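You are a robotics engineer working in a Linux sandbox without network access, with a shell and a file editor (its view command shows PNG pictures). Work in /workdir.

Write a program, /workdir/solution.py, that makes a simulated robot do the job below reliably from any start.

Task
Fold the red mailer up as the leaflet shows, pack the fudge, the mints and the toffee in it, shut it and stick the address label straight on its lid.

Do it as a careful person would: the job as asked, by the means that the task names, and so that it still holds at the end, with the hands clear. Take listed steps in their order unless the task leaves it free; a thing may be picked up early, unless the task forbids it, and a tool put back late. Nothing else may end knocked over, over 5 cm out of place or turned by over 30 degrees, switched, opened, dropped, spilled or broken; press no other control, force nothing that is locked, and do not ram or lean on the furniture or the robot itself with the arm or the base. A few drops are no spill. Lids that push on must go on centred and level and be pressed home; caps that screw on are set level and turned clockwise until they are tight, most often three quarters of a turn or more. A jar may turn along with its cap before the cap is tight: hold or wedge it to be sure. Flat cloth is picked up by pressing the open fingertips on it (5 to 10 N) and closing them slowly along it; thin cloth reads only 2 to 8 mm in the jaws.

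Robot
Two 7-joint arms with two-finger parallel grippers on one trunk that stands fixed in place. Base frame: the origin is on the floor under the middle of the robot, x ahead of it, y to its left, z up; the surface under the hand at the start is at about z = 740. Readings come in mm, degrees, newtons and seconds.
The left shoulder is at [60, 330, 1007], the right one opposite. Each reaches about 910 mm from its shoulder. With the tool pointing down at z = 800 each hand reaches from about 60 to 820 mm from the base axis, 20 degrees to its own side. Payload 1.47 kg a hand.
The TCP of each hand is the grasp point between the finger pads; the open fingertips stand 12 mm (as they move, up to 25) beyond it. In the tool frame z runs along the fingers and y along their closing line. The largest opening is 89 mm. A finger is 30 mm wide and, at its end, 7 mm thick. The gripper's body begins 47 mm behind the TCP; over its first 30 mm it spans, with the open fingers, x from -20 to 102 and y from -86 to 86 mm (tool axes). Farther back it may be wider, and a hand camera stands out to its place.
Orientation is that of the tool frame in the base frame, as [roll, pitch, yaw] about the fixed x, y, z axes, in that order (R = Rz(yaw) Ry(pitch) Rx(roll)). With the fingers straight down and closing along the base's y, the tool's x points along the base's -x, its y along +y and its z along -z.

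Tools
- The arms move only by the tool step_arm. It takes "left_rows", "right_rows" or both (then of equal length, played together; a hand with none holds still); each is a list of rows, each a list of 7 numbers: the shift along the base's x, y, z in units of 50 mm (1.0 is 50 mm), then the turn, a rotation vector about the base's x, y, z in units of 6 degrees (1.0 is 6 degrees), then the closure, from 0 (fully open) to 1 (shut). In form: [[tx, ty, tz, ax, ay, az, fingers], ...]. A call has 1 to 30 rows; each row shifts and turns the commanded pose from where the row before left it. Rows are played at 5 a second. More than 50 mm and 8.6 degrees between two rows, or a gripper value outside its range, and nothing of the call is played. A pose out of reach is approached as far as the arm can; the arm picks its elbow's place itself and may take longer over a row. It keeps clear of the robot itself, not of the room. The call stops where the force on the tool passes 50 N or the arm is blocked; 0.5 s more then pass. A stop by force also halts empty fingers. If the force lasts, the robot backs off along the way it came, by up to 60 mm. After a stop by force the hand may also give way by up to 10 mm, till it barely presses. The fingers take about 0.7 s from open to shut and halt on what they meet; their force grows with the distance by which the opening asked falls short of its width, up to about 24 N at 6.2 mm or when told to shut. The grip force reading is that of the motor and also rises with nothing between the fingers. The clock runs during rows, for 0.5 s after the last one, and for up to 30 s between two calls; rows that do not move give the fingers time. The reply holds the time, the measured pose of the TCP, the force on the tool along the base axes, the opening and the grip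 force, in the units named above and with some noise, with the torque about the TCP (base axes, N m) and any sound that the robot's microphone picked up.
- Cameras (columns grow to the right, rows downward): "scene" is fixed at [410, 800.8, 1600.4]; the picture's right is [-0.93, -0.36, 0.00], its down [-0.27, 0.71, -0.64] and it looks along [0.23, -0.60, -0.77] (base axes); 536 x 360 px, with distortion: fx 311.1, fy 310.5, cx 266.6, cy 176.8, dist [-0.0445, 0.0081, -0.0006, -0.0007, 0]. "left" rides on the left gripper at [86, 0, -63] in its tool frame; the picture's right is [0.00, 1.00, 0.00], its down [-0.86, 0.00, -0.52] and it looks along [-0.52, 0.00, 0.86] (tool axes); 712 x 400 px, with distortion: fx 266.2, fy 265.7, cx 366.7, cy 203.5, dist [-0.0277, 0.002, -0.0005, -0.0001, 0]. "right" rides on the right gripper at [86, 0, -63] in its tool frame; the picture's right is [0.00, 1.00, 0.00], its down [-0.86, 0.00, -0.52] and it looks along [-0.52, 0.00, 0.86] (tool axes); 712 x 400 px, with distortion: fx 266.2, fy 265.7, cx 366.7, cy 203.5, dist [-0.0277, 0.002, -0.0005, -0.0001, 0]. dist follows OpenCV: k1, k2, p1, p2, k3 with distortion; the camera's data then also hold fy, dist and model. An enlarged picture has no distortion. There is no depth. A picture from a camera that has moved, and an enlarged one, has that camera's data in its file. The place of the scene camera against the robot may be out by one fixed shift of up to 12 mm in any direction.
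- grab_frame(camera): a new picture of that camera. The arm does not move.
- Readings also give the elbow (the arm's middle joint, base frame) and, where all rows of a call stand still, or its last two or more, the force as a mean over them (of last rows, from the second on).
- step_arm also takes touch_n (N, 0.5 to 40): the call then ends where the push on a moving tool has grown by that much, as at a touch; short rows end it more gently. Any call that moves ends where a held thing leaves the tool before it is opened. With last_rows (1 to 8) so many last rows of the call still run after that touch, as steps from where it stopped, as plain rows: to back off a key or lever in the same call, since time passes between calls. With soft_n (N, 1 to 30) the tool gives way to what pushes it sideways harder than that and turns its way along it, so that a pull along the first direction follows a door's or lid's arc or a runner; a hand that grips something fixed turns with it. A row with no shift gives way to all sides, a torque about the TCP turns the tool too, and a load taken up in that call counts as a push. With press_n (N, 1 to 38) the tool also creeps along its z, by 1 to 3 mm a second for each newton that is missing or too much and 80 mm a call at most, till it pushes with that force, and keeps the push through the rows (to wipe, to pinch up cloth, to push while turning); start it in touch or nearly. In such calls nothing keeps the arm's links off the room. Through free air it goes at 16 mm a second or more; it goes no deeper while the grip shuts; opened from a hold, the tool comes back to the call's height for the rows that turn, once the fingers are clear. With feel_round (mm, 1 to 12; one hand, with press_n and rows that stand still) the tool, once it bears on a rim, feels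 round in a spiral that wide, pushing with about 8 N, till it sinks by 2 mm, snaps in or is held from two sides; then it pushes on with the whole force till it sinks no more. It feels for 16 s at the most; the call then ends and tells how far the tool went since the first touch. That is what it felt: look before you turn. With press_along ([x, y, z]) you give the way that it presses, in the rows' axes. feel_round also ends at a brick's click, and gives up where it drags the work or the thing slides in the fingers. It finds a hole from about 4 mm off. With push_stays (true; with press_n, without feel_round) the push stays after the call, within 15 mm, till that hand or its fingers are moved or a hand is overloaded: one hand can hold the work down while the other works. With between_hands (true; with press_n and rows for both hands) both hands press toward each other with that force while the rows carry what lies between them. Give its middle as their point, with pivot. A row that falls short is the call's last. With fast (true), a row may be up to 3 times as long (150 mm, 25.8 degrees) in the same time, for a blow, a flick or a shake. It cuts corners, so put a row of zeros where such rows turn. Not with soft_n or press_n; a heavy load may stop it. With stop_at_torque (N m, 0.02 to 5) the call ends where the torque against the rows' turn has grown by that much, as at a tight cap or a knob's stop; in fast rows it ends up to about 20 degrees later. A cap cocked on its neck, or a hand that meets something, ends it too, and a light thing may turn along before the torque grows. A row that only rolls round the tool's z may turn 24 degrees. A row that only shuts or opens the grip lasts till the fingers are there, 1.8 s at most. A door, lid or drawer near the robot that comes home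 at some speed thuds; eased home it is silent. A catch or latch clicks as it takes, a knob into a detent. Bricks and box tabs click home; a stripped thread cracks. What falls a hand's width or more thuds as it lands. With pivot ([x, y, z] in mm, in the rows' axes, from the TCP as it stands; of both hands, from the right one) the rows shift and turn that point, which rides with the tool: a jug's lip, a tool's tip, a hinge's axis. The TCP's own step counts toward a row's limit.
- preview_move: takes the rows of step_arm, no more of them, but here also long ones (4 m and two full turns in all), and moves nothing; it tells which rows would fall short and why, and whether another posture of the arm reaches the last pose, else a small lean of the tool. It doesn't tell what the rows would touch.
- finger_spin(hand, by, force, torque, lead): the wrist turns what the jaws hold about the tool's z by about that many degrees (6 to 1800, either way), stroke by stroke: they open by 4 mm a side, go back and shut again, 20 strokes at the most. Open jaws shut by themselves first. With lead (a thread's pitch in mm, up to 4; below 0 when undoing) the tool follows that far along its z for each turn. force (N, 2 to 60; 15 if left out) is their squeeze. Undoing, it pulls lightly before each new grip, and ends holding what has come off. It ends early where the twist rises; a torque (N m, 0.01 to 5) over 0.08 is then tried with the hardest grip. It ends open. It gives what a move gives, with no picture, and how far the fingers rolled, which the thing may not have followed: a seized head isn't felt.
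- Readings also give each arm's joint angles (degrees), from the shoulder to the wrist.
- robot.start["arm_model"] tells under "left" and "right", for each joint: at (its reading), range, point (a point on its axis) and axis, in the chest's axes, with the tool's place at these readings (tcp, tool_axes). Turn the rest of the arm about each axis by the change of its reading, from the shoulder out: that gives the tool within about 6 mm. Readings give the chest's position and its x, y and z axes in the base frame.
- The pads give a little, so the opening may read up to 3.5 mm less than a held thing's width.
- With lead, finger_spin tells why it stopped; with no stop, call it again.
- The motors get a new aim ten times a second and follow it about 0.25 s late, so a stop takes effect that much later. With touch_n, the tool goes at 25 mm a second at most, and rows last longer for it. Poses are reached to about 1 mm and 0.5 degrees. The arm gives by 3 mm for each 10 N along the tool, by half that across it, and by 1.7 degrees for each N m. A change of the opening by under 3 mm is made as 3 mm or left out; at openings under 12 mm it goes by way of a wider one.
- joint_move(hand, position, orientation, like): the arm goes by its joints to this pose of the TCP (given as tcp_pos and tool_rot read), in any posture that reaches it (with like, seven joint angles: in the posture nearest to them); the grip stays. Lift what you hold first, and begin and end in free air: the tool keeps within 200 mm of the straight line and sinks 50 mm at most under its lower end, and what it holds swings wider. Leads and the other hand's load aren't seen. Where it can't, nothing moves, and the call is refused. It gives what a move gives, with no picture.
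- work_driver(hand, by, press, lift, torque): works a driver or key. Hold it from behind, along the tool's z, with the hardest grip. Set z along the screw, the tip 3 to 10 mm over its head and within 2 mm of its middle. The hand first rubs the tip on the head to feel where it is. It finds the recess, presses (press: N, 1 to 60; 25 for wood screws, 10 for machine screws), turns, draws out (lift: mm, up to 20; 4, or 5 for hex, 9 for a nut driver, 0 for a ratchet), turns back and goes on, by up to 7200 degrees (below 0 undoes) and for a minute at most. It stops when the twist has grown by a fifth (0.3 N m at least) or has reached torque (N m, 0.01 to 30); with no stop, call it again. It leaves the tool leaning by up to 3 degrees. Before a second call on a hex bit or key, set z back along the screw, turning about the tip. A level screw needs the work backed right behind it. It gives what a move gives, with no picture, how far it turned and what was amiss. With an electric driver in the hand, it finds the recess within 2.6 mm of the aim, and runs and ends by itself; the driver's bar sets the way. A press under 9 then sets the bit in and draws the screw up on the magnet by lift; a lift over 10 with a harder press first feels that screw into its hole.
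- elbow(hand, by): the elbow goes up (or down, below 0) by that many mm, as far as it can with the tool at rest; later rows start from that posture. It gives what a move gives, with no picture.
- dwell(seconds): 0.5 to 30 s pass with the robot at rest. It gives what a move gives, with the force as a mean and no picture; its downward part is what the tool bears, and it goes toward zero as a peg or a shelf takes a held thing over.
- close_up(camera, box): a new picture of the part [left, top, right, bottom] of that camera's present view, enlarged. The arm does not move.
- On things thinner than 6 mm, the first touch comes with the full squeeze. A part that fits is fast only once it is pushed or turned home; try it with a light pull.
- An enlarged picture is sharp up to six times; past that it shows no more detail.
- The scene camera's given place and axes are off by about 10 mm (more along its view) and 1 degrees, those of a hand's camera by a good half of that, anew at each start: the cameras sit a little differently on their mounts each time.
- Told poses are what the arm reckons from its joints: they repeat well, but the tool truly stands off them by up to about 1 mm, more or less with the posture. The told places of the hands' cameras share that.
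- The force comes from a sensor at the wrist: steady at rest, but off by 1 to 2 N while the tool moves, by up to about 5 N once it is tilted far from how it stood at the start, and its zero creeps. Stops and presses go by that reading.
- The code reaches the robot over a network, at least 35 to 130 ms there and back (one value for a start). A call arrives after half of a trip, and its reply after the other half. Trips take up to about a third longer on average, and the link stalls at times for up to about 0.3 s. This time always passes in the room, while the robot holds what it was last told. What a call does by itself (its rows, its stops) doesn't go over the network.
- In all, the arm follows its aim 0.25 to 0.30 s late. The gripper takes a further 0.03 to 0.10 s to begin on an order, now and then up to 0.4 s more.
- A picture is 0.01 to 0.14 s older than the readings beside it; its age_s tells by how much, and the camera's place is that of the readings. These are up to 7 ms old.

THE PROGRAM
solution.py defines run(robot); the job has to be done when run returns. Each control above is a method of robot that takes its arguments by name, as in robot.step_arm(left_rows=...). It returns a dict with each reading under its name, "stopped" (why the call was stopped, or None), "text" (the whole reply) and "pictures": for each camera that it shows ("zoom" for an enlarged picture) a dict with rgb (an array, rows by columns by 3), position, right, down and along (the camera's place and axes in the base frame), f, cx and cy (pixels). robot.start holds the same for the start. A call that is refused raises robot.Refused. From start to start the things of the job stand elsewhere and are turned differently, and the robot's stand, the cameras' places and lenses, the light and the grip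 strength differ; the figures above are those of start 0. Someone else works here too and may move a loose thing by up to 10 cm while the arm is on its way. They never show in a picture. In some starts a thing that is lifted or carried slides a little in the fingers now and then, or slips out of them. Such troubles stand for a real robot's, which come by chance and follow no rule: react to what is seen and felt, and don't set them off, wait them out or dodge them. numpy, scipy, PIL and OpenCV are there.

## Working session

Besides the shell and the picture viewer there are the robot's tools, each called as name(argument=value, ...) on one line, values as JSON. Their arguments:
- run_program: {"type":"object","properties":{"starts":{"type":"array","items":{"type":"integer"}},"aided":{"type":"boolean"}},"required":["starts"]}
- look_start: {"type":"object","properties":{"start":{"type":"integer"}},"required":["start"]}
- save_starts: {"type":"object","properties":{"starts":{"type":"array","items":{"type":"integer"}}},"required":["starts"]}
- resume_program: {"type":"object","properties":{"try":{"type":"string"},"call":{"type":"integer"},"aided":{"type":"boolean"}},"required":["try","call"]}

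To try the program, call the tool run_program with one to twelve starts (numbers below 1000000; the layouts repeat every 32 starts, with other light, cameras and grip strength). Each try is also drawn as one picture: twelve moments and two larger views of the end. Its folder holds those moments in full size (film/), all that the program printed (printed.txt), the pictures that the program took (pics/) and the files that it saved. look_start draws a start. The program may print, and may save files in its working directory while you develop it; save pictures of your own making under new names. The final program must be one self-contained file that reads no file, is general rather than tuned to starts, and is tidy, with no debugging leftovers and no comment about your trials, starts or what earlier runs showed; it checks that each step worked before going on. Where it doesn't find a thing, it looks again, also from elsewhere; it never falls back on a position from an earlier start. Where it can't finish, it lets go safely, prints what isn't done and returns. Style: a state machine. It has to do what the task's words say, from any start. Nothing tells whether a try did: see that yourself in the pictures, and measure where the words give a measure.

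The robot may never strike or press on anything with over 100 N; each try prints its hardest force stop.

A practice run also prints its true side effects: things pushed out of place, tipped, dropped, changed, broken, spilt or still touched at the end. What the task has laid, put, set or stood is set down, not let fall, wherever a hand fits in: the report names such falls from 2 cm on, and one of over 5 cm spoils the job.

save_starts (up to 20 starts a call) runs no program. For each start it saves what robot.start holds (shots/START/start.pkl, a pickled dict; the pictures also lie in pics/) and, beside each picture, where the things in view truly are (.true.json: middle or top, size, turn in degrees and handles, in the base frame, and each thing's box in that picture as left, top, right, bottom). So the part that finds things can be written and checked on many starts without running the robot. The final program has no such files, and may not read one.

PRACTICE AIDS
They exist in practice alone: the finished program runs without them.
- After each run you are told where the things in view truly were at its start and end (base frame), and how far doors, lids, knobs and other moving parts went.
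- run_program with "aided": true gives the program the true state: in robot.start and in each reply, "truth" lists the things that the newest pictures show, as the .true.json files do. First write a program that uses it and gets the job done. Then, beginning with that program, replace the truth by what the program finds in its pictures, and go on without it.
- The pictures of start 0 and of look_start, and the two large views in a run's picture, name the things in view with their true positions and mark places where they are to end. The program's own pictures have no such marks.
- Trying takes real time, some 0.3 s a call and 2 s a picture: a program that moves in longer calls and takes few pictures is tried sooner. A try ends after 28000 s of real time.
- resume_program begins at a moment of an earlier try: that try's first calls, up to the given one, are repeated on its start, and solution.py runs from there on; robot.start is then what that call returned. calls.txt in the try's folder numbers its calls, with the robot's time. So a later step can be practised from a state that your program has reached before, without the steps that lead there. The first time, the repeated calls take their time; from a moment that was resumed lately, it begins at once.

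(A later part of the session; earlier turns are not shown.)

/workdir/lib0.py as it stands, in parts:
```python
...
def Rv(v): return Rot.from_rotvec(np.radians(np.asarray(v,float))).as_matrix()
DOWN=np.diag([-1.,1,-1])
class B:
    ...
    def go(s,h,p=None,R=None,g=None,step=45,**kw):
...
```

run_program(starts=[0], aided=true)

```text
start 0: the program ran to its end; ended at 12 s after 13 calls; force stops 0; side effects: none; picture: runs/003_start0/film.png
truly, at the start (base frame, mm): red mailer middle [525.0, 89.0, 741.0], turned -85.0 degrees; fudge middle [573.0, 452.0, 749.0], turned 178.0 degrees; red mailer inside top [529.0, 90.0, 743.0], turned -85.0 degrees; mints middle [502.0, 538.0, 749.0], turned -22.0 degrees; toffee middle [504.0, -200.0, 749.0], turned -159.0 degrees; address label middle [749.0, -229.0, 810.0], turned -56.0 degrees; red mailer right wall top middle [540.0, -75.0, 741.0], turned to 0.0 degrees (shut 90.0, open 0.0); red mailer right outer wall middle [537.0, -43.0, 741.0], turned to -0.0 degrees (shut 90.0, open 0.0); red mailer right inner wall middle [543.0, -107.0, 741.0], turned to 0.0 degrees (shut 90.0, open 0.0); red mailer right back ear middle [623.0, -28.0, 741.0], turned to 0.0 degrees (shut 90.0, open 0.0); red mailer right front ear middle [450.0, -44.0, 741.0], turned to -0.0 degrees (shut 90.0, open 0.0); red mailer left front ear middle [426.0, 206.0, 741.0], turned to -0.0 degrees (shut 90.0, open 0.0); red mailer right lid wing middle [710.0, -7.0, 741.0], turned to 0.0 degrees (shut 90.0, open 0.0); red mailer back wall middle [612.0, 97.0, 741.0], turned to -0.0 degrees (shut 90.0, open 0.0); red mailer front wall middle [437.0, 81.0, 741.0], turned to 0.0 degrees (shut 90.0, open 0.0); red mailer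 left inner wall middle [506.0, 285.0, 741.0], turned to 0.0 degrees (shut 90.0, open 0.0)
truly, at the end (base frame, mm): red mailer middle [525.0, 89.0, 741.0], turned -85.0 degrees; fudge middle [573.0, 452.0, 749.0], turned 178.0 degrees; mints middle [502.0, 538.0, 749.0], turned -22.0 degrees; toffee middle [504.0, -200.0, 749.0], turned -159.0 degrees; address label middle [749.0, -229.0, 810.0], turned -56.0 degrees; label stand middle [757.0, -224.0, 775.0], turned -56.0 degrees; red mailer right inner wall middle [543.0, -107.0, 741.0], turned to 0.0 degrees (shut 90.0, open 0.0); red mailer right wall top middle [540.0, -75.0, 741.0], turned to 0.0 degrees (shut 90.0, open 0.0); red mailer right back ear middle [623.0, -28.0, 741.0], turned to 0.0 degrees (shut 90.0, open 0.0); red mailer right outer wall middle [537.0, -43.0, 741.0], turned to -0.0 degrees (shut 90.0, open 0.0); red mailer right lid wing middle [710.0, -7.0, 741.0], turned to 0.0 degrees (shut 90.0, open 0.0); red mailer left back ear middle [599.0, 223.0, 741.0], turned to 0.0 degrees (shut 90.0, open 0.0); red mailer left lid wing middle [689.0, 218.0, 741.0], turned to 0.0 degrees (shut 90.0, open 0.0); red mailer left inner wall middle [506.0, 285.0, 741.0], turned to 0.0 degrees (shut 90.0, open 0.0); red mailer left wall top middle [509.0, 253.0, 741.0], turned to 0.0 degrees (shut 90.0, open 0.0); red mailer left outer wall middle [512.0, 221.0, 741.0], turned to -0.0 degrees (shut 90.0, open 0.0)
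truly, parts that move: red mailer right wall top turns from 90 (shut) to 0 (open) degrees: 0 at the start, 0 to 0 on the way, 0 at the end; red mailer right outer wall turns from 90 (shut) to 0 (open) degrees: -0 at the start, -0 to -0 on the way, -0 at the end; red mailer right inner wall turns from 90 (shut) to 0 (open) degrees: 0 at the start, 0 to 0 on the way, 0 at the end; red mailer right back ear turns from 90 (shut) to 0 (open) degrees: 0 at the start, 0 to 0 on the way, 0 at the end; red mailer right front ear turns from 90 (shut) to 0 (open) degrees: -0 at the start, -0 to -0 on the way, -0 at the end; red mailer left front ear turns from 90 (shut) to 0 (open) degrees: -0 at the start, -0 to -0 on the way, -0 at the end; red mailer right lid wing turns from 90 (shut) to 0 (open) degrees: 0 at the start, 0 to 0 on the way, 0 at the end; red mailer back wall turns from 90 (shut) to 0 (open) degrees: -0 at the start, -0 to -0 on the way, -0 at the end
, -19.0, 741.0], 'now': -0.0, 'shut_open': [90.0, 0.0]}
{'name': 'red mailer left front ear', 'centre': [426.0, 206.0, 741.0], 'handles': [[428.0, 228.0, 741.0]], 'moves': 'turns', 'axis': [1.0, 0.09, 0.0], 'pivot': [427.0, 180.0, 741.0], 'now': -0.0, 'shut_open': [90.0, 0.0]}
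{'name': 'red mailer right lid wing', 'centre': [710.0, -7.0, 741.0], 'handles': [[724.0, -26.0, 741.0]], 'moves': 'turns', 'axis': [-1.0, -0.09, 0.0], 'pivot': [705.0, 14.0, 741.0], 'now': 0.0, 'shut_open': [90.0, 0.0]}
{'name': 'red mailer back wall', 'centre': [612.0, 97.0, 741.0], 'moves': 'turns', 'axis': [0.09, -1.0, 0.0], 'pivot': [583.0, 95.0, 741.0], 'now': -0.0, 'shut_open': [90.0, 0.0]}
{'name': 'red mailer front wall', 'centre': [437.0, 81.0, 741.0], 'moves': 'turns', 'axis': [-0.09, 1.0, 0.0], 'pivot': [466.0, 84.0, 741.0], 'now': 0.0, 'shut_open': [90.0, 0.0]}
{'name': 'red mailer left inner wall', 'centre': [506.0, 285.0, 741.0], 'handles': [[504.0, 306.0, 741.0]], 'moves': 'turns', 'axis': [1.0, 0.09, 0.0], 'pivot': [509.0, 256.0, 741.0], 'now': 0.0, 'shut_open': [90.0, 0.0]}
1.84 times; it has an f, cx and cy of its own dict_keys(['stopped', 'text', '1.84 times; it has an f, cx and cy of its own', 'truth', 'pictures']) (357, 536, 3)
left [ 640.  330. 1000.] -> [640.2, 330.1, 999.4] [179.2, 75.1, 179.2] [-0.8, 2.9, 3.0] 88.7 None []
clock: 2.9
left_tcp_pos: [640.2, 330.1, 999.4]
left_tool_rot: [179.2, 75.1, 179.2]
left_force: [-0.8, 2.9, 3.0]
left_moment: [-0.17, 0.33, -0.4]
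left_finger_gap: 88.7
left_gripper_force: 0.1
left_joint angles: [89.5, -41.4, -87.3, 133.9, -158.3, 34.0, -58.4]
left_elbow: [111.1, 522.0, 1228.0]
right_tcp_pos: [551.7, -59.5, 1046.3]
right_tool_rot: [-180.0, 0.0, 179.9]
right_force: [0.0, -0.1, 0.2]
right_moment: [0.01, 0.0, 0.01]
right_finger_gap: 88.7
right_gripper_force: 0.1
right_joint angles: [6.2, 18.5, 28.1, 82.5, -8.7, 81.1, -145.5]
right_elbow: [193.9, -290.9, 1269.8]
left joints allow a turn about the tool's z of: [160.0, -300.0]
chest position: [-0.1, 0.1, 1007.0]
chest axes: [[1.0, -0.0001, 0.0], [0.0001, 1.0, 0.0], [0.0, 0.0, 1.0]]
right [ 620.  -20. 1000.] -> [620.5, -19.7, 1000.6] [-180.0, -0.1, 179.9] [0.1, -0.1, 0.3] 88.7 None []
right [640.  60. 900.] -> [641.0, 59.4, 901.5] [-180.0, 0.1, 179.9] [0.7, 0.0, 1.0] 88.7 None []
right [ 760. -229.  920.] -> [757.2, -224.9, 920.9] [179.8, 0.1, 179.9] [0.0, -0.2, 0.3] 88.7 None []
right [ 640. -229.  880.] -> [637.8, -223.9, 879.5] [179.8, 70.0, 179.6] [-0.1, 0.3, 0.4] 88.7 None []
```

```bash
cd /workdir; ls -R runs/003_start0; cat runs/003_start0/calls.txt
```

```text
runs/003_start0:
calls.txt
film
film.png
pics
printed.txt
solution.py

runs/003_start0/film:
00_0s.png
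01_0s.png
02_3s.png
03_3s.png
04_3s.png
05_3s.png
06_12s.png
07_12s.png
08_12s.png
09_12s.png
10_12s.png
11_12s.png

runs/003_start0/pics:
000_left.json
000_left.png
000_right.json
000_right.png
000_scene.json
000_scene.png
001_zoom.json
001_zoom.png
003_left.json
003_left.png
004_scene.json
004_scene.png
005_zoom.json
005_zoom.png
007_right.json
007_right.png
009_right.json
009_right.png
011_right.json
011_right.png
014_right.json
014_right.png
1 0.1 s close_up
2 2.9 s step_arm
3 3.0 s grab_frame
4 3.1 s grab_frame
5 3.1 s close_up
6 4.4 s step_arm
7 4.5 s grab_frame
8 5.7 s step_arm
9 5.8 s grab_frame
10 7.9 s step_arm
11 7.9 s grab_frame
12 11.7 s step_arm
13 11.7 s grab_frame
```

View /workdir/runs/003_start0/film.png

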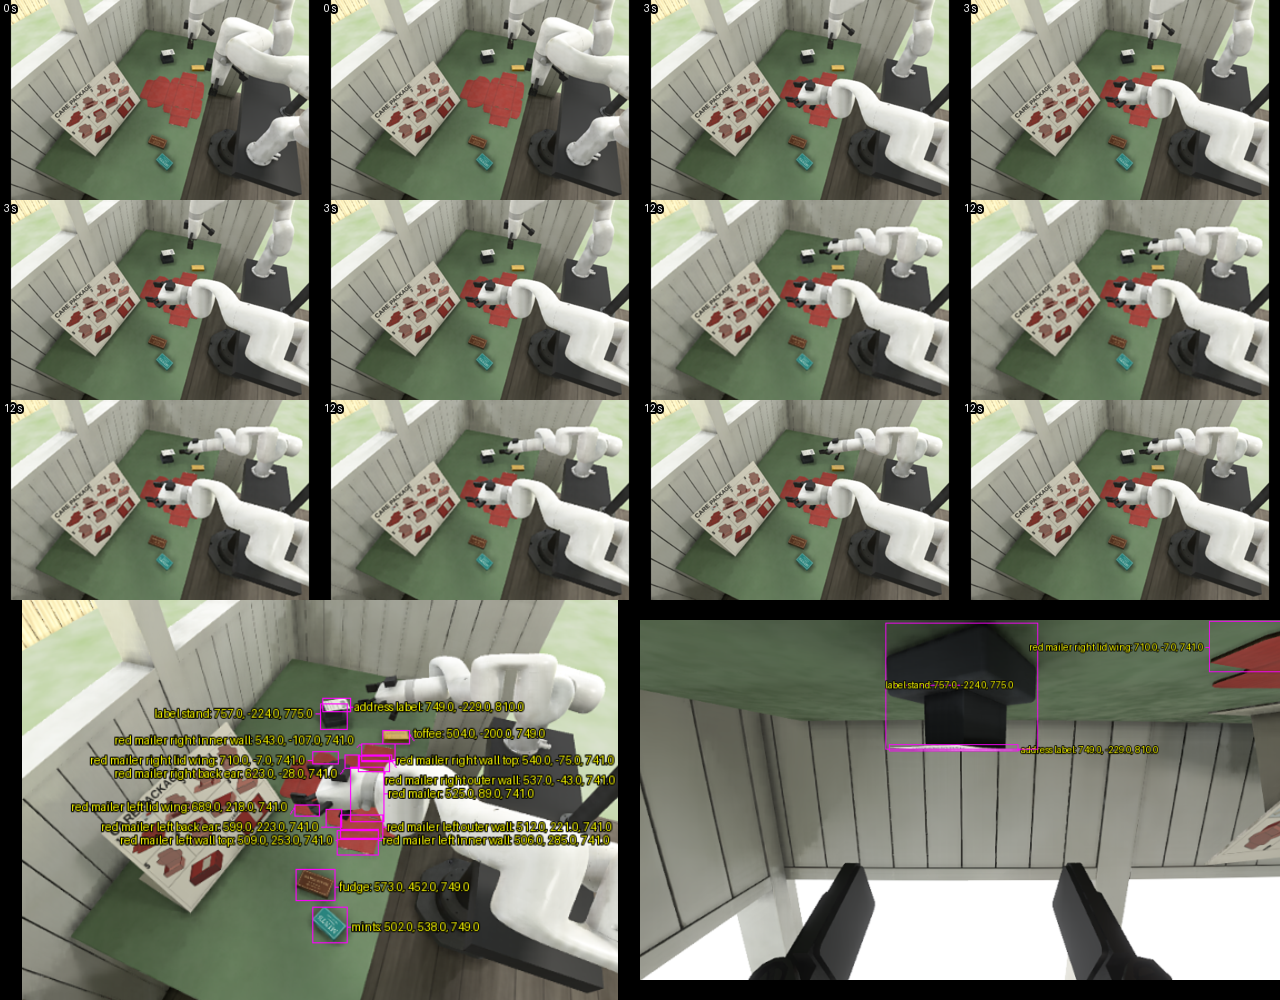

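```bash
cd /workdir; python3 -c "
from PIL import Image
d='runs/003_start0/pics/'
a=Image.open(d+'003_left.png').rotate(180).resize((1424,800),Image.LANCZOS); a.save('pics/a.png')
a=Image.open(d+'001_zoom.png').resize((1072,714),Image.LANCZOS); a.save('pics/b.png')
W=Image.new('RGB',(1424,800))
for i,n in enumerate(['007','009','011','014']): W.paste(Image.open(d+n+'_right.png'),((i%2)*712,(i//2)*400))
W.save('pics/c.png')
"
```

```text
(no output)
```

View /workdir/pics/a.png

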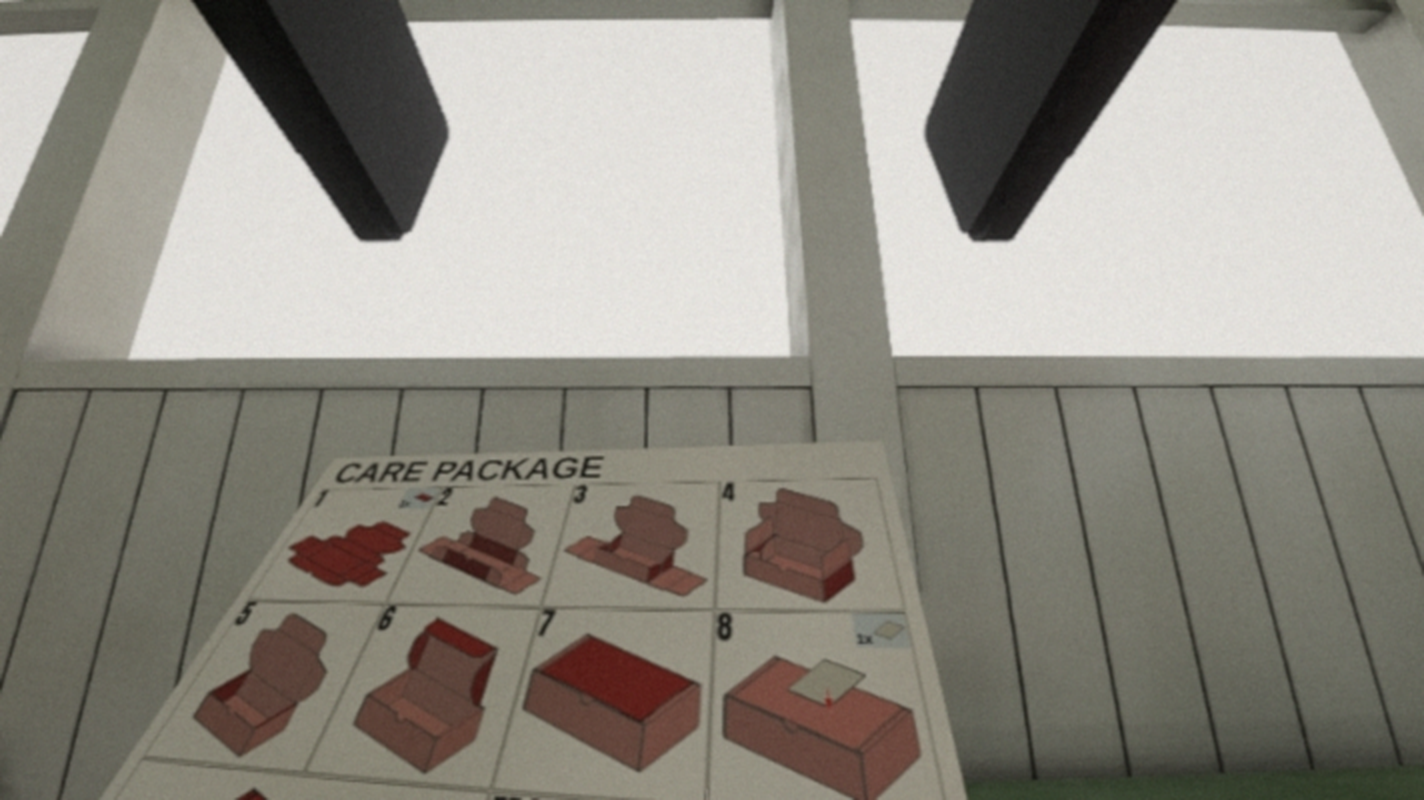

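View /workdir/pics/c.png

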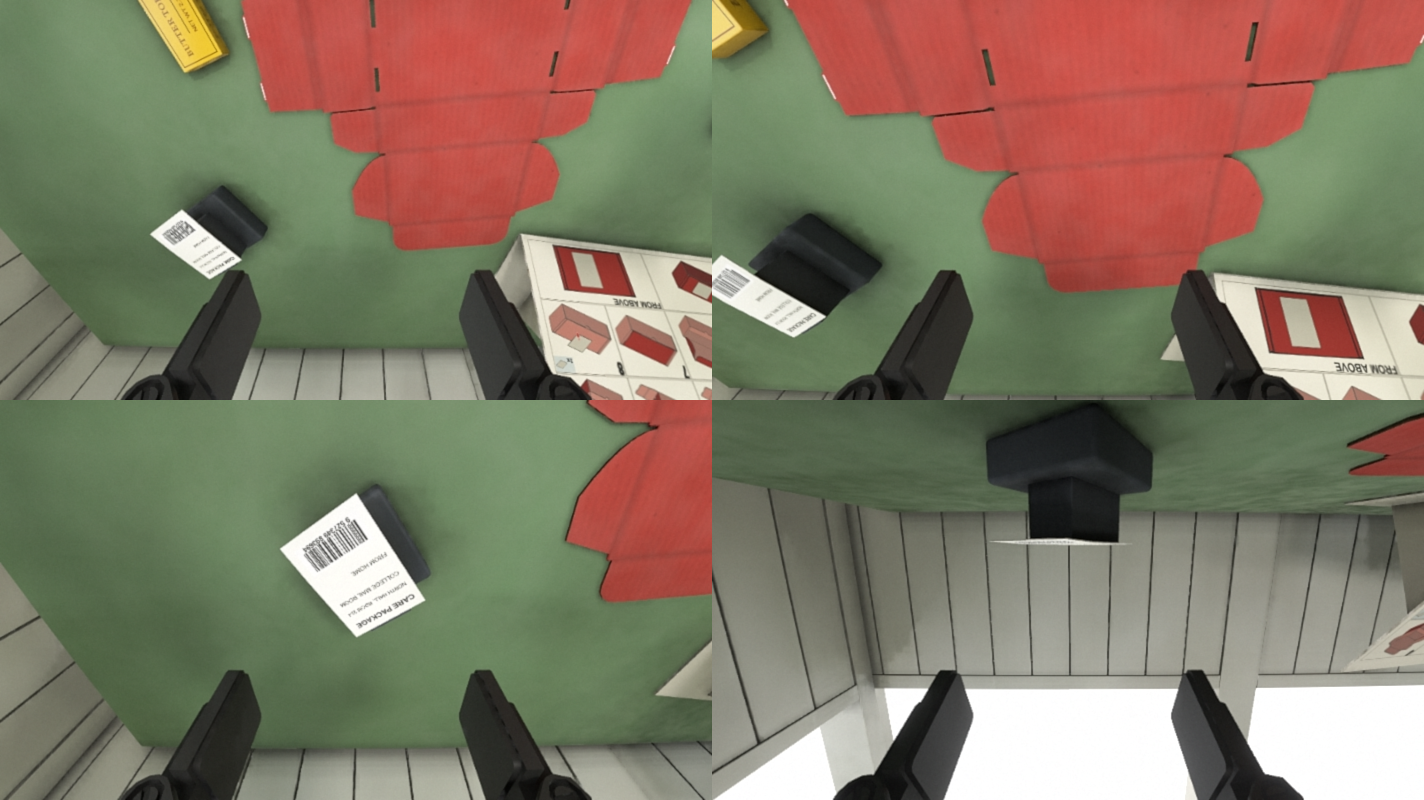

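```bash
cd /workdir; cat lib0.py > solution.py; cat >> solution.py <<'E'
def run(robot):
    b=B(robot)
    r=b.go('left',[660,450,1000],Rv([0,-30,0])@DOWN)
    r=robot.grab_frame(camera='left')
    for box in ([200,0,380,100],[340,0,520,100],[200,80,380,180],[340,80,520,180],[200,160,380,260],[340,160,520,260],[180,0,540,260]):
        robot.close_up(camera='left',box=box)
    r=b.go('left',[400,450,1050],DOWN)
    r=b.go('right',[640,90,1000],Rv([0,31,0])@DOWN)
    robot.grab_frame(camera='right')
    r=b.go('right',[480,90,1000],Rv([0,31,0])@DOWN)
    robot.grab_frame(camera='right')
    r=b.go('right',[560,-40,830],Rv([0,31,0])@DOWN)
    robot.grab_frame(camera='right')
    r=b.go('right',[560,90,860],Rv([0,31,0])@DOWN)
    robot.grab_frame(camera='right')
    r=b.go('right',[720,90,860],Rv([0,31,0])@DOWN)
    robot.grab_frame(camera='right')
    r=b.go('right',[420,90,860],Rv([0,31,0])@DOWN)
    robot.grab_frame(camera='right')
E
```

```text
(no output)
```

run_program(starts=[0], aided=true)

```text
start 0: the program ran to its end; ended at 17 s after 22 calls; force stops 0; side effects: none; picture: runs/004_start0/film.png
truly, at the start (base frame, mm): red mailer middle [525.0, 89.0, 741.0], turned -85.0 degrees; fudge middle [573.0, 452.0, 749.0], turned 178.0 degrees; red mailer inside top [529.0, 90.0, 743.0], turned -85.0 degrees; mints middle [502.0, 538.0, 749.0], turned -22.0 degrees; toffee middle [504.0, -200.0, 749.0], turned -159.0 degrees; address label middle [749.0, -229.0, 810.0], turned -56.0 degrees; red mailer right wall top middle [540.0, -75.0, 741.0], turned to 0.0 degrees (shut 90.0, open 0.0); red mailer right outer wall middle [537.0, -43.0, 741.0], turned to -0.0 degrees (shut 90.0, open 0.0); red mailer right inner wall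 middle [543.0, -107.0, 741.0], turned to 0.0 degrees (shut 90.0, open 0.0); red mailer right back ear middle [623.0, -28.0, 741.0], turned to 0.0 degrees (shut 90.0, open 0.0); red mailer right front ear middle [450.0, -44.0, 741.0], turned to -0.0 degrees (shut 90.0, open 0.0); red mailer left front ear middle [426.0, 206.0, 741.0], turned to -0.0 degrees (shut 90.0, open 0.0); red mailer right lid wing middle [710.0, -7.0, 741.0], turned to 0.0 degrees (shut 90.0, open 0.0); red mailer back wall middle [612.0, 97.0, 741.0], turned to -0.0 degrees (shut 90.0, open 0.0); red mailer front wall middle [437.0, 81.0, 741.0], turned to 0.0 degrees (shut 90.0, open 0.0); red mailer left inner wall middle [506.0, 285.0, 741.0], turned to 0.0 degrees (shut 90.0, open 0.0)
truly, at the end (base frame, mm): red mailer middle [525.0, 89.0, 741.0], turned -85.0 degrees; fudge middle [573.0, 452.0, 749.0], turned 178.0 degrees; red mailer inside top [529.0, 90.0, 743.0], turned -85.0 degrees; mints middle [502.0, 538.0, 749.0], turned -22.0 degrees; toffee middle [504.0, -200.0, 749.0], turned -159.0 degrees; address label middle [749.0, -229.0, 810.0], turned -56.0 degrees; red mailer right front ear middle [450.0, -44.0, 741.0], turned to -0.0 degrees (shut 90.0, open 0.0); red mailer front wall middle [437.0, 81.0, 741.0], turned to 0.0 degrees (shut 90.0, open 0.0); red mailer right outer wall middle [537.0, -43.0, 741.0], turned to -0.0 degrees (shut 90.0, open 0.0); red mailer right wall top middle [540.0, -75.0, 741.0], turned to 0.0 degrees (shut 90.0, open 0.0); red mailer left front ear middle [426.0, 206.0, 741.0], turned to -0.0 degrees (shut 90.0, open 0.0); red mailer right inner wall middle [543.0, -107.0, 741.0], turned to 0.0 degrees (shut 90.0, open 0.0); red mailer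 left outer wall middle [512.0, 221.0, 741.0], turned to -0.0 degrees (shut 90.0, open 0.0); red mailer right back ear middle [623.0, -28.0, 741.0], turned to 0.0 degrees (shut 90.0, open 0.0); red mailer back wall middle [612.0, 97.0, 741.0], turned to -0.0 degrees (shut 90.0, open 0.0); red mailer left wall top middle [509.0, 253.0, 741.0], turned to 0.0 degrees (shut 90.0, open 0.0)
truly, parts that move: red mailer right wall top turns from 90 (shut) to 0 (open) degrees: 0 at the start, 0 to 0 on the way, 0 at the end; red mailer right outer wall turns from 90 (shut) to 0 (open) degrees: -0 at the start, -0 to -0 on the way, -0 at the end; red mailer right inner wall turns from 90 (shut) to 0 (open) degrees: 0 at the start, 0 to 0 on the way, 0 at the end; red mailer right back ear turns from 90 (shut) to 0 (open) degrees: 0 at the start, 0 to 0 on the way, 0 at the end; red mailer right front ear turns from 90 (shut) to 0 (open) degrees: -0 at the start, -0 to -0 on the way, -0 at the end; red mailer left front ear turns from 90 (shut) to 0 (open) degrees: -0 at the start, -0 to -0 on the way, -0 at the end; red mailer right lid wing turns from 90 (shut) to 0 (open) degrees: 0 at the start, 0 to 0 on the way, 0 at the end; red mailer back wall turns from 90 (shut) to 0 (open) degrees: -0 at the start, -0 to -0 on the way, -0 at the end
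left [ 660.  450. 1000.] -> [659.2, 450.6, 1000.3] [179.9, 29.8, 179.9] [-0.3, 1.7, 0.9] 88.7 None []
left [ 400.  450. 1050.] -> [400.1, 450.1, 1049.8] [-179.8, 0.5, -179.9] [0.1, 0.1, 0.2] 88.7 None []
right [ 640.   90. 1000.] -> [584.8, -2.9, 1027.0] [180.0, -12.0, 179.9] [0.5, 0.2, 0.3] 88.7 None []
right [ 480.   90. 1000.] -> [424.9, -2.7, 1028.2] [180.0, -12.0, 179.9] [0.1, 0.0, 0.1] 88.7 None []
right [560. -40. 830.] -> [504.4, -132.5, 858.2] [179.9, -12.1, -180.0] [-0.1, 0.1, -0.1] 88.7 None []
right [560.  90. 860.] -> [504.9, -2.9, 887.5] [-179.8, -12.1, 179.8] [0.2, -0.3, -0.1] 88.7 None []
right [720.  90. 860.] -> [638.4, -3.1, 887.9] [179.9, -11.9, 179.9] [0.0, 0.0, 0.1] 88.7 None []
right [420.  90. 860.] -> [338.9, -3.2, 888.5] [-180.0, -11.8, 180.0] [0.0, -0.2, -0.1] 88.7 None []
```

```bash
cd /workdir; ls runs/004_start0/pics/*.png; cat runs/004_start0/calls.txt; python3 -c "
from PIL import Image
import glob
d='runs/004_start0/pics/'
z=sorted(glob.glob(d+'*zoom.png'))
print([Image.open(f).size for f in z])
W=Image.new('RGB',(1424,1200))
for i,f in enumerate(z[:6]): W.paste(Image.open(f),((i%2)*712,(i//2)*400))
W.rotate(180).save('pics/a.png')
z=sorted(glob.glob(d+'*right.png'))[1:]
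W=Image.new('RGB',(1424,1200))
for i,f in enumerate(z[:6]): W.paste(Image.open(f),((i%2)*712,(i//2)*400))
W.save('pics/b.png')
"
```

```text
runs/004_start0/pics/000_left.png
runs/004_start0/pics/000_right.png
runs/004_start0/pics/000_scene.png
runs/004_start0/pics/002_left.png
runs/004_start0/pics/003_zoom.png
runs/004_start0/pics/004_zoom.png
runs/004_start0/pics/005_zoom.png
runs/004_start0/pics/006_zoom.png
runs/004_start0/pics/007_zoom.png
runs/004_start0/pics/008_zoom.png
runs/004_start0/pics/009_zoom.png
runs/004_start0/pics/013_right.png
runs/004_start0/pics/015_right.png
runs/004_start0/pics/017_right.png
runs/004_start0/pics/020_right.png
runs/004_start0/pics/022_right.png
runs/004_start0/pics/025_right.png
1 2.4 s step_arm
2 2.5 s grab_frame
3 2.5 s close_up
4 2.6 s close_up
5 2.7 s close_up
6 2.8 s close_up
7 2.9 s close_up
8 3.0 s close_up
9 3.0 s close_up
10 4.9 s step_arm
11 6.3 s step_arm
12 6.3 s grab_frame
13 8.2 s step_arm
14 8.3 s grab_frame
15 10.1 s step_arm
16 10.2 s grab_frame
17 11.4 s step_arm
18 11.5 s grab_frame
19 13.3 s step_arm
20 13.4 s grab_frame
21 16.6 s step_arm
22 16.6 s grab_frame
[(712, 398), (712, 398), (712, 398), (712, 398), (712, 398), (712, 398), (712, 398)]
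```

View /workdir/pics/a.png

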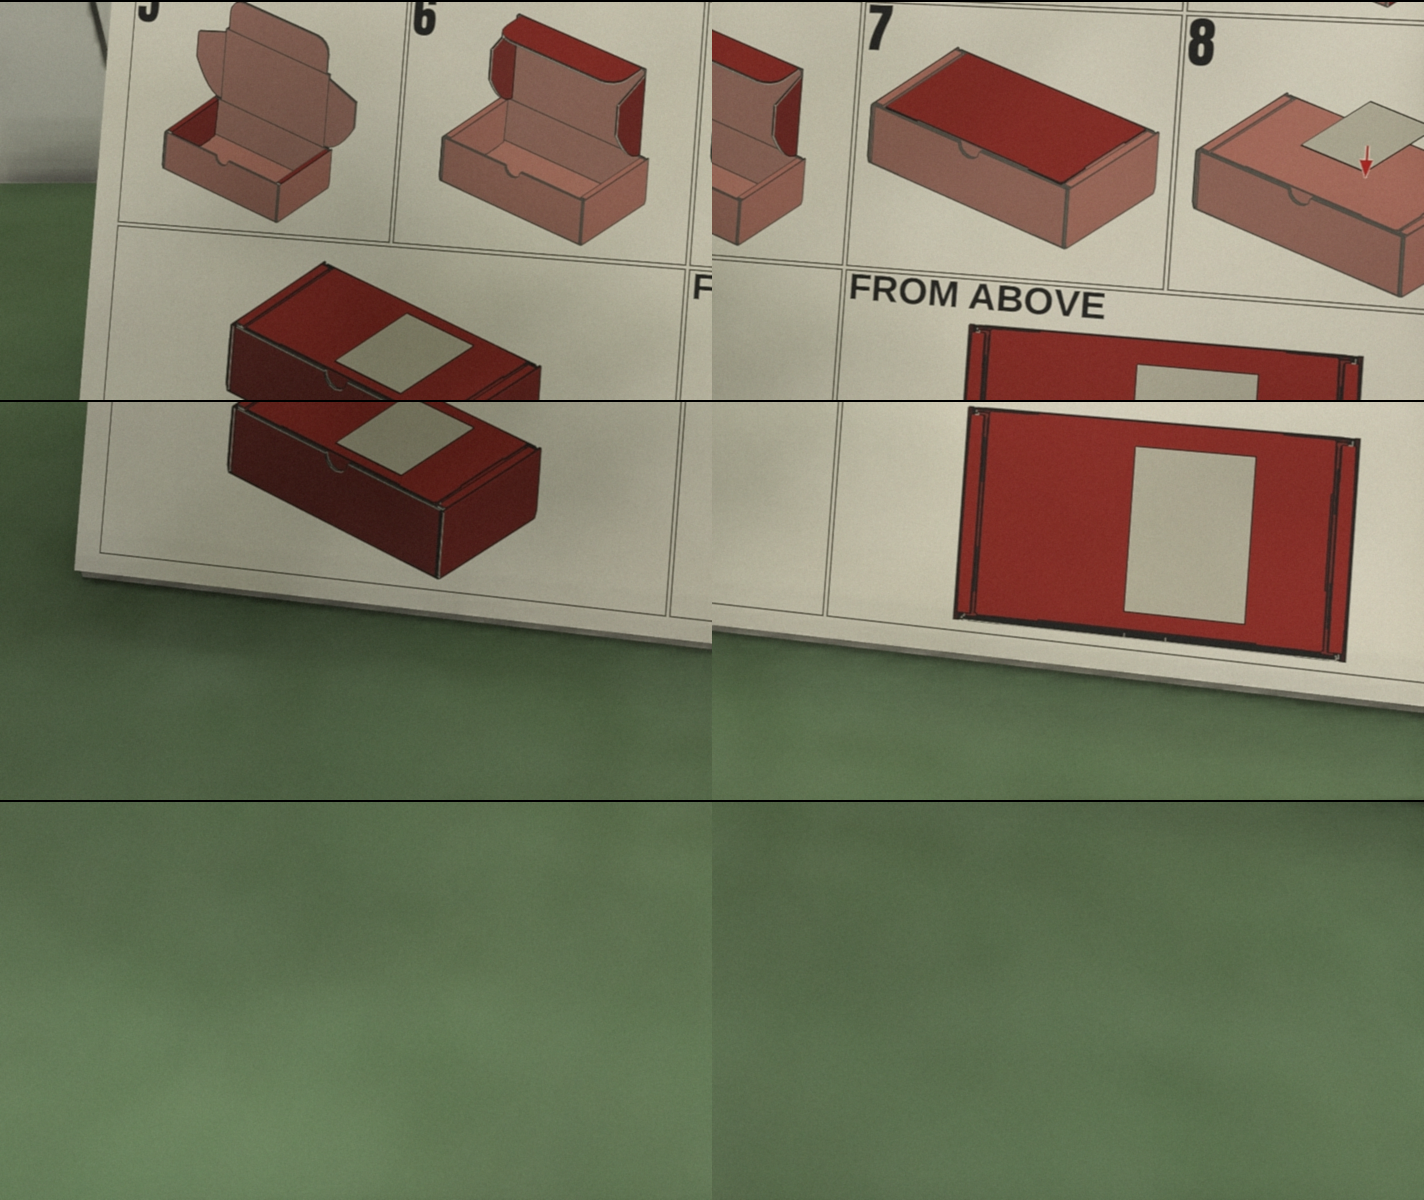

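View /workdir/pics/b.png

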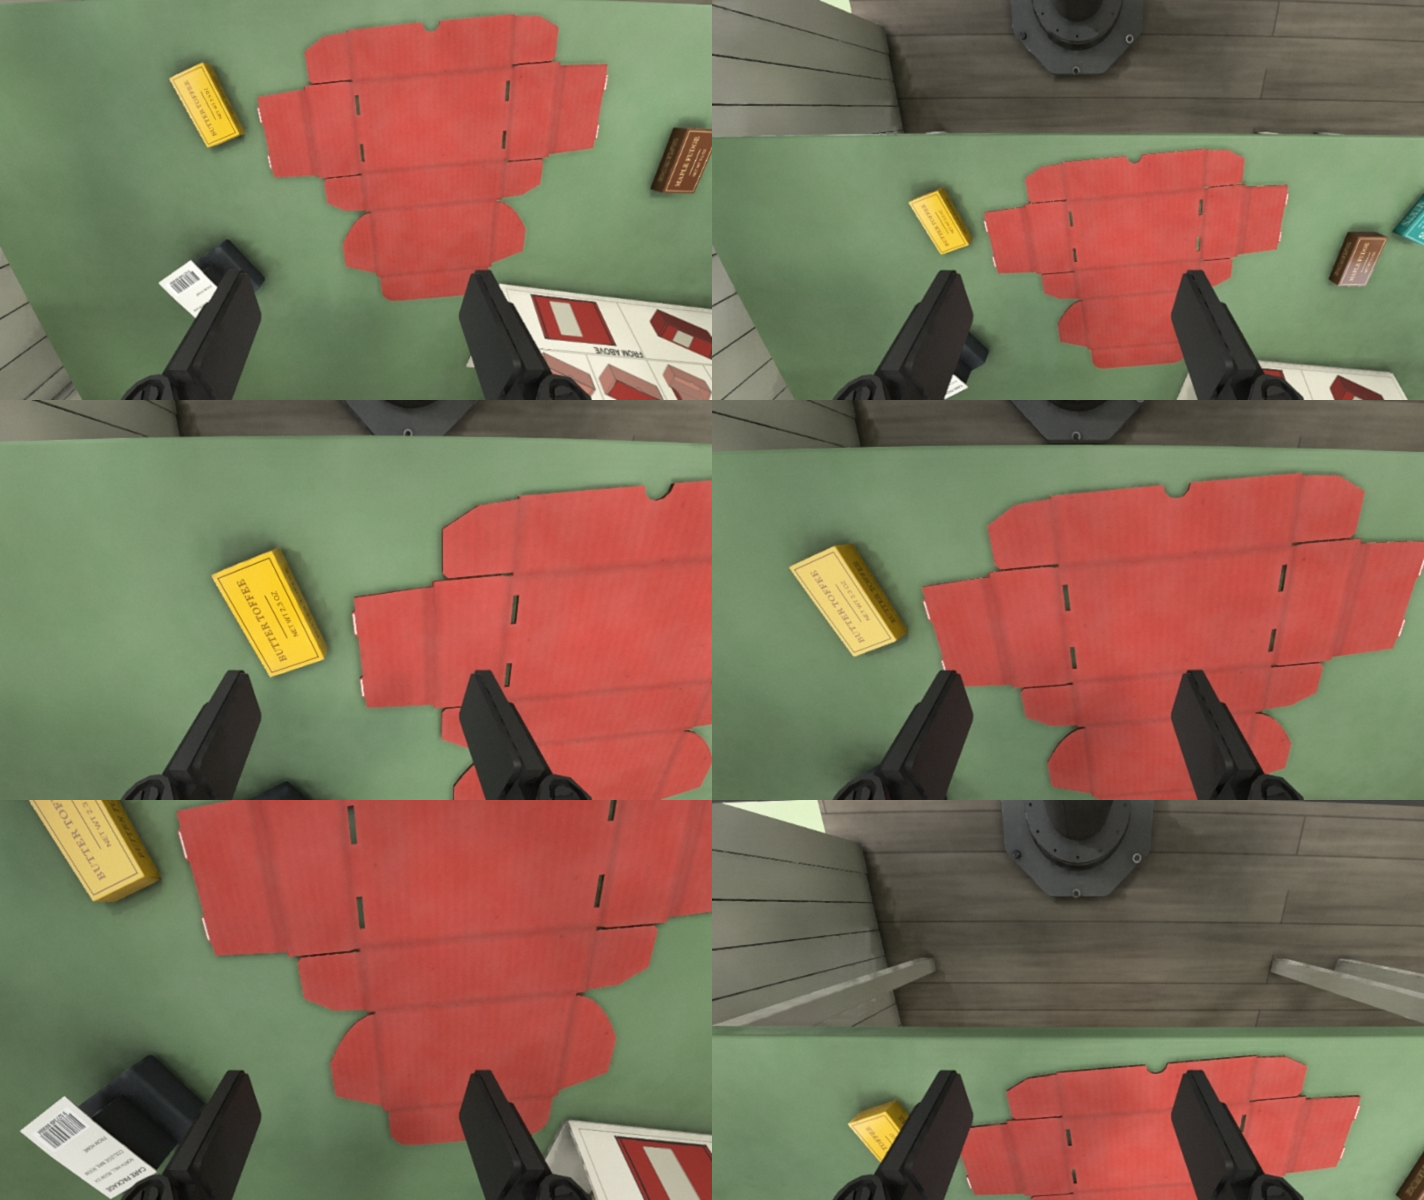

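```bash
cd /workdir; cat > vis.py <<'E'
import numpy as np, json, cv2
from PIL import Image
def load(path):
    c=json.load(open(path.replace('.png','.json'))); c['rgb']=np.array(Image.open(path).convert('RGB')); return c
def project(c,P):
    d=np.asarray(P,float)-np.asarray(c['position'])
    z=d@np.asarray(c['along']); x=d@np.asarray(c['right'])/z; y=d@np.asarray(c['down'])/z
    k=c.get('dist')
    if k is not None:
        r2=x*x+y*y; f=1+k[0]*r2+k[1]*r2*r2+k[4]*r2**3
        x,y=x*f+2*k[2]*x*y+k[3]*(r2+2*x*x), y*f+k[2]*(r2+2*y*y)+2*k[3]*x*y
    return np.stack([c['f']*x+c['cx'],c.get('fy',c['f'])*y+c['cy']],-1),z
def ortho(c,o,yaw,ur,vr,z,s=3):
    u=np.arange(ur[0],ur[1],1/s); v=np.arange(vr[1],vr[0],-1/s)
    U,V=np.meshgrid(u,v); a=np.radians(yaw)
    P=np.stack([o[0]+U*np.cos(a)-V*np.sin(a),o[1]+U*np.sin(a)+V*np.cos(a),np.full_like(U,z)],-1)
    q,zz=project(c,P)
    return cv2.remap(c['rgb'],q[...,0].astype('f4'),q[...,1].astype('f4'),cv2.INTER_CUBIC)
def grid(im,ur,vr,s,st=20):
    im=im.copy()
    for u in range(int(np.ceil(ur[0]/st))*st,ur[1],st):
        for v in range(int(np.ceil(vr[0]/st))*st,vr[1],st):
            cv2.circle(im,(int((u-ur[0])*s),int((vr[1]-v)*s)),1,(255,255,255),-1)
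        cv2.putText(im,str(u),(int((u-ur[0])*s)-10,12),0,.35,(255,255,0))
    for v in range(int(np.ceil(vr[0]/st))*st,vr[1],st): cv2.putText(im,str(v),(2,int((vr[1]-v)*s)+4),0,.35,(255,255,0))
    return im
E
python3 -c "
from vis import *
c=load('runs/004_start0/pics/013_right.png')
ur=(-250,250);vr=(-140,300)
Image.fromarray(grid(ortho(c,(525,89),-85,ur,vr,743),ur,vr,3)).save('pics/a.png')
import glob
T={}
for s in range(32):
  for f in glob.glob(f'shots/{s}/pics/*.true.json'):
    th=json.load(open(f))['things']
    m=[t for t in th if t['name']=='red mailer']
    if not m: continue
    m=m[0]; a=np.radians(m['yaw']); R=np.array([[np.cos(a),np.sin(a),0],[-np.sin(a),np.cos(a),0],[0,0,1]])
    for t in th:
      if 'moves' in t:
        T.setdefault(t['name'],[]).append(np.r_[R@(np.array(t['centre'])-m['centre']),R@(np.array(t['pivot'])-m['centre']),R@t['axis'],t['shut_open']])
      if 'inside' in t['name']: T.setdefault(t['name'],[]).append(np.r_[R@(np.array(t['top'])-m['centre']),t['size']])
np.set_printoptions(suppress=True,linewidth=200)
for k,v in T.items(): print(k,len(v),np.mean(v,0).round(1),np.std(v,0).round(1)[:6])
"
```

```text
red mailer inside 96 [  0.   4.   2. 162.  91.] [0.4 0.3 0.  0.  0. ]
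red mailer right wall top 87 [165.   -0.1   0.  161.2  -0.    0.   -0.   -1.    0.   90.    0. ] [0.4 1.  0.  0.4 0.9 0. ]
red mailer right outer wall 78 [132.5   0.1   0.  103.3  -0.    0.   -0.   -1.    0.   90.    0. ] [0.5 0.8 0.  0.4 0.6 0. ]
red mailer right inner wall 81 [196.7  -0.    0.  168.    0.    0.   -0.   -1.    0.   90.    0. ] [0.5 1.1 0.  0.5 0.8 0. ]
red mailer right back ear 51 [125.8  87.    0.   99.6  89.    0.    0.   -1.    0.   90.    0. ] [0.4 0.6 0.  0.4 0.6 0. ]
red mailer right front ear 69 [125.9 -86.8   0.   99.9 -88.9   0.   -0.   -1.    0.   90.    0. ] [0.7 0.7 0.  0.8 0.8 0. ]
red mailer left front ear 84 [-126.   -86.7    0.   -99.9  -88.8    0.     0.     1.     0.    90.     0. ] [0.7 0.9 0.2 0.7 0.7 0.2]
red mailer right lid wing 24 [113.1 176.2   0.   91.5 173.    0.    0.   -1.    0.   90.    0. ] [0.7 0.6 0.  0.6 0.5 0. ]
red mailer back wall 30 [-0.  88.   0.   0.  58.9  0.   1.  -0.   0.  90.   0. ] [0.5 0.5 0.  0.6 0.5 0. ]
red mailer front wall 63 [ -0.  -87.8   0.    0.  -59.1   0.   -1.    0.    0.   90.    0. ] [0.6 0.4 0.  0.6 0.3 0. ]
red mailer left inner wall 87 [-196.7    0.1    0.  -168.1    0.1    0.     0.     1.     0.    90.     0. ] [0.4 1.2 0.2 0.3 0.9 0.2]
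red mailer left wall top 84 [-164.8    0.1    0.  -161.3    0.1    0.     0.     1.     0.    90.     0. ] [0.5 0.9 0.2 0.5 0.9 0.2]
red mailer left outer wall 84 [-132.5    0.     0.  -103.2   -0.1    0.     0.     1.     0.    90.     0. ] [0.4 0.8 0.2 0.5 0.6 0. ]
red mailer lid 15 [ -0.3 174.7   0.    0.1 117.3   0.    1.   -0.    0.   90.    0. ] [0.7 0.4 0.  0.3 0.4 0. ]
red mailer left back ear 57 [-125.9   86.8    0.   -99.7   88.8    0.     0.     1.     0.    90.     0. ] [0.6 0.7 0.  0.5 0.6 0. ]
red mailer left lid wing 21 [-112.9  175.7    0.   -91.6  172.9    0.     0.     1.     0.    90.     0. ] [0.9 0.5 0.  0.8 0.5 0. ]
red mailer tuck flap 9 [  0.1 257.3   0.   -0.1 231.6   0.    1.   -0.    0.   90.    0. ] [1.1 0.3 0.  1.1 0.4 0. ]
```

View /workdir/pics/a.png

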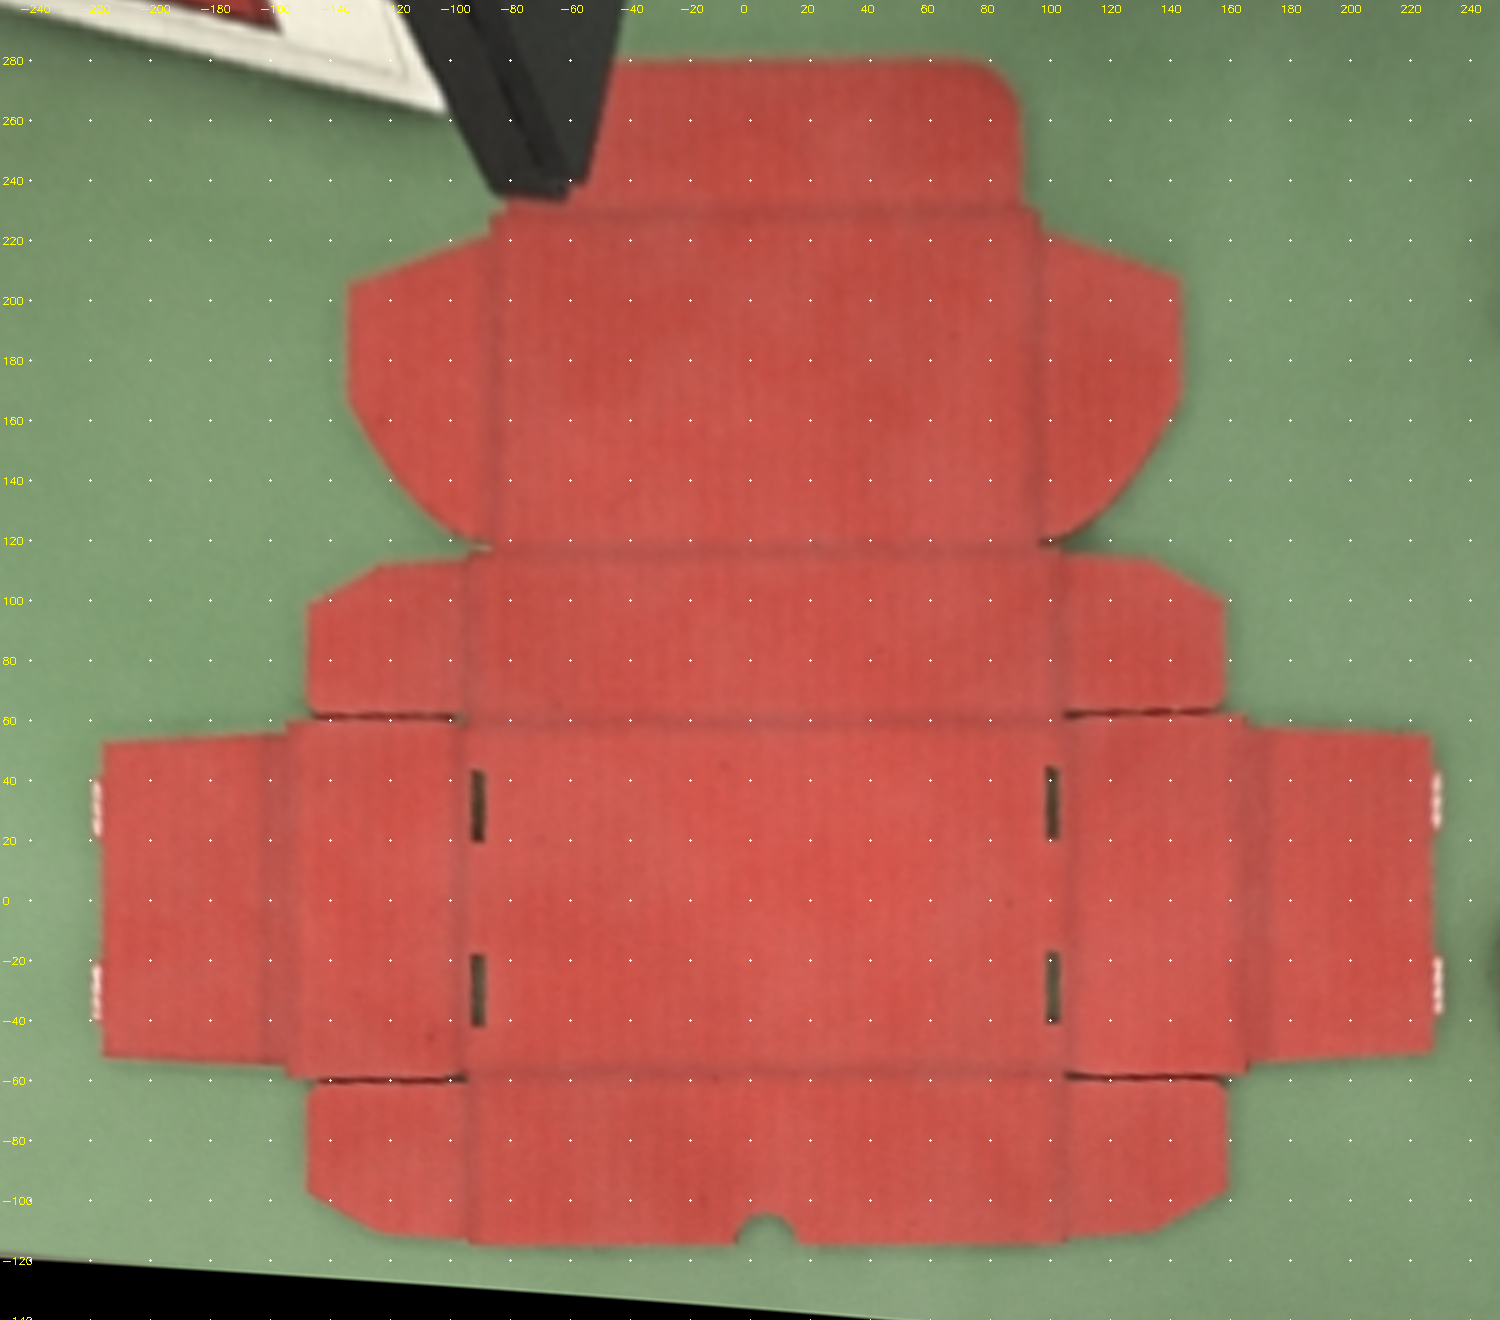

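```bash
cd /workdir; python3 -c "import mujoco; print(mujoco.__version__)"; cat lib0.py > solution.py; cat >> solution.py <<'E'
def short(r,h): print('   ',r['clock'],r[h+'_tcp_pos'],r[h+'_tool_rot'],r[h+'_force'],r[h+'_finger_gap'],r['stopped'],[k for k in r if not k.startswith(('left_','right_','chest')) and k not in('text','pictures','clock','stopped')])
def run(robot):
    b=B(robot)
    # look at the left gripper with the right camera
    b.go('left',[450,200,900],Rv([0,0,0])@DOWN)
    b.go('right',[450,-60,930],Rv([60,0,0])@Rv([0,0,-90])@DOWN)
    print(b.last['text'])
    robot.grab_frame(camera='right')
    b.go('left',R=Rv([0,0,90])@DOWN)
    robot.grab_frame(camera='right')
    b.go('left',g=1)
    robot.grab_frame(camera='right')
    b.go('left',R=DOWN)
    robot.grab_frame(camera='right')
    b.go('right',[450,-200,1000],DOWN)
    b.go('left',[480,340,790],DOWN)
    r=robot.step_arm(left_rows=[[0,0,-.1,0,0,0,1]]*10,touch_n=3);short(r,'left');print(r['text'])
    r=robot.dwell(seconds=.5);short(r,'left')
    for i in range(4):
        r=robot.step_arm(left_rows=[[0,0,-.02,0,0,0,1]]+[[0,0,0,0,0,0,1]]*2);short(r,'left')
    for i in range(3):
        r=robot.step_arm(left_rows=[[0,0,0,0,0,0,1]]*3);short(r,'left')
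    r=robot.step_arm(right_rows=[[0,0,.1,0,0,0,0]]*3);short(r,'left')
    r=robot.dwell(seconds=5);short(r,'left')
    r=robot.step_arm(left_rows=[[0,0,0,0,0,0,1]]*8,press_n=12,push_stays=True);short(r,'left');print(r['text'])
    r=robot.step_arm(right_rows=[[0,0,.1,0,0,0,0]]*3);short(r,'left')
    r=robot.step_arm(left_rows=[[0,0,.3,0,0,0,1]]*3);short(r,'left')
    for g in(.9,.8,.6,.4,.2,0):
        r=robot.step_arm(left_rows=[[0,0,0,0,0,0,g]]*3);short(r,'left')
    r=robot.step_arm(left_rows=[[0,0,-.1,0,0,0,0]]*20,touch_n=3);short(r,'left')
    r=robot.dwell(seconds=.5);short(r,'left')
    r=robot.step_arm(left_rows=[[0,0,.3,0,0,0,0]]*3);short(r,'left')
    print(robot.preview_move(right_rows=[[3,5,0,0,5,0,0]])['text'])
E
```

```text
3.10.0
```

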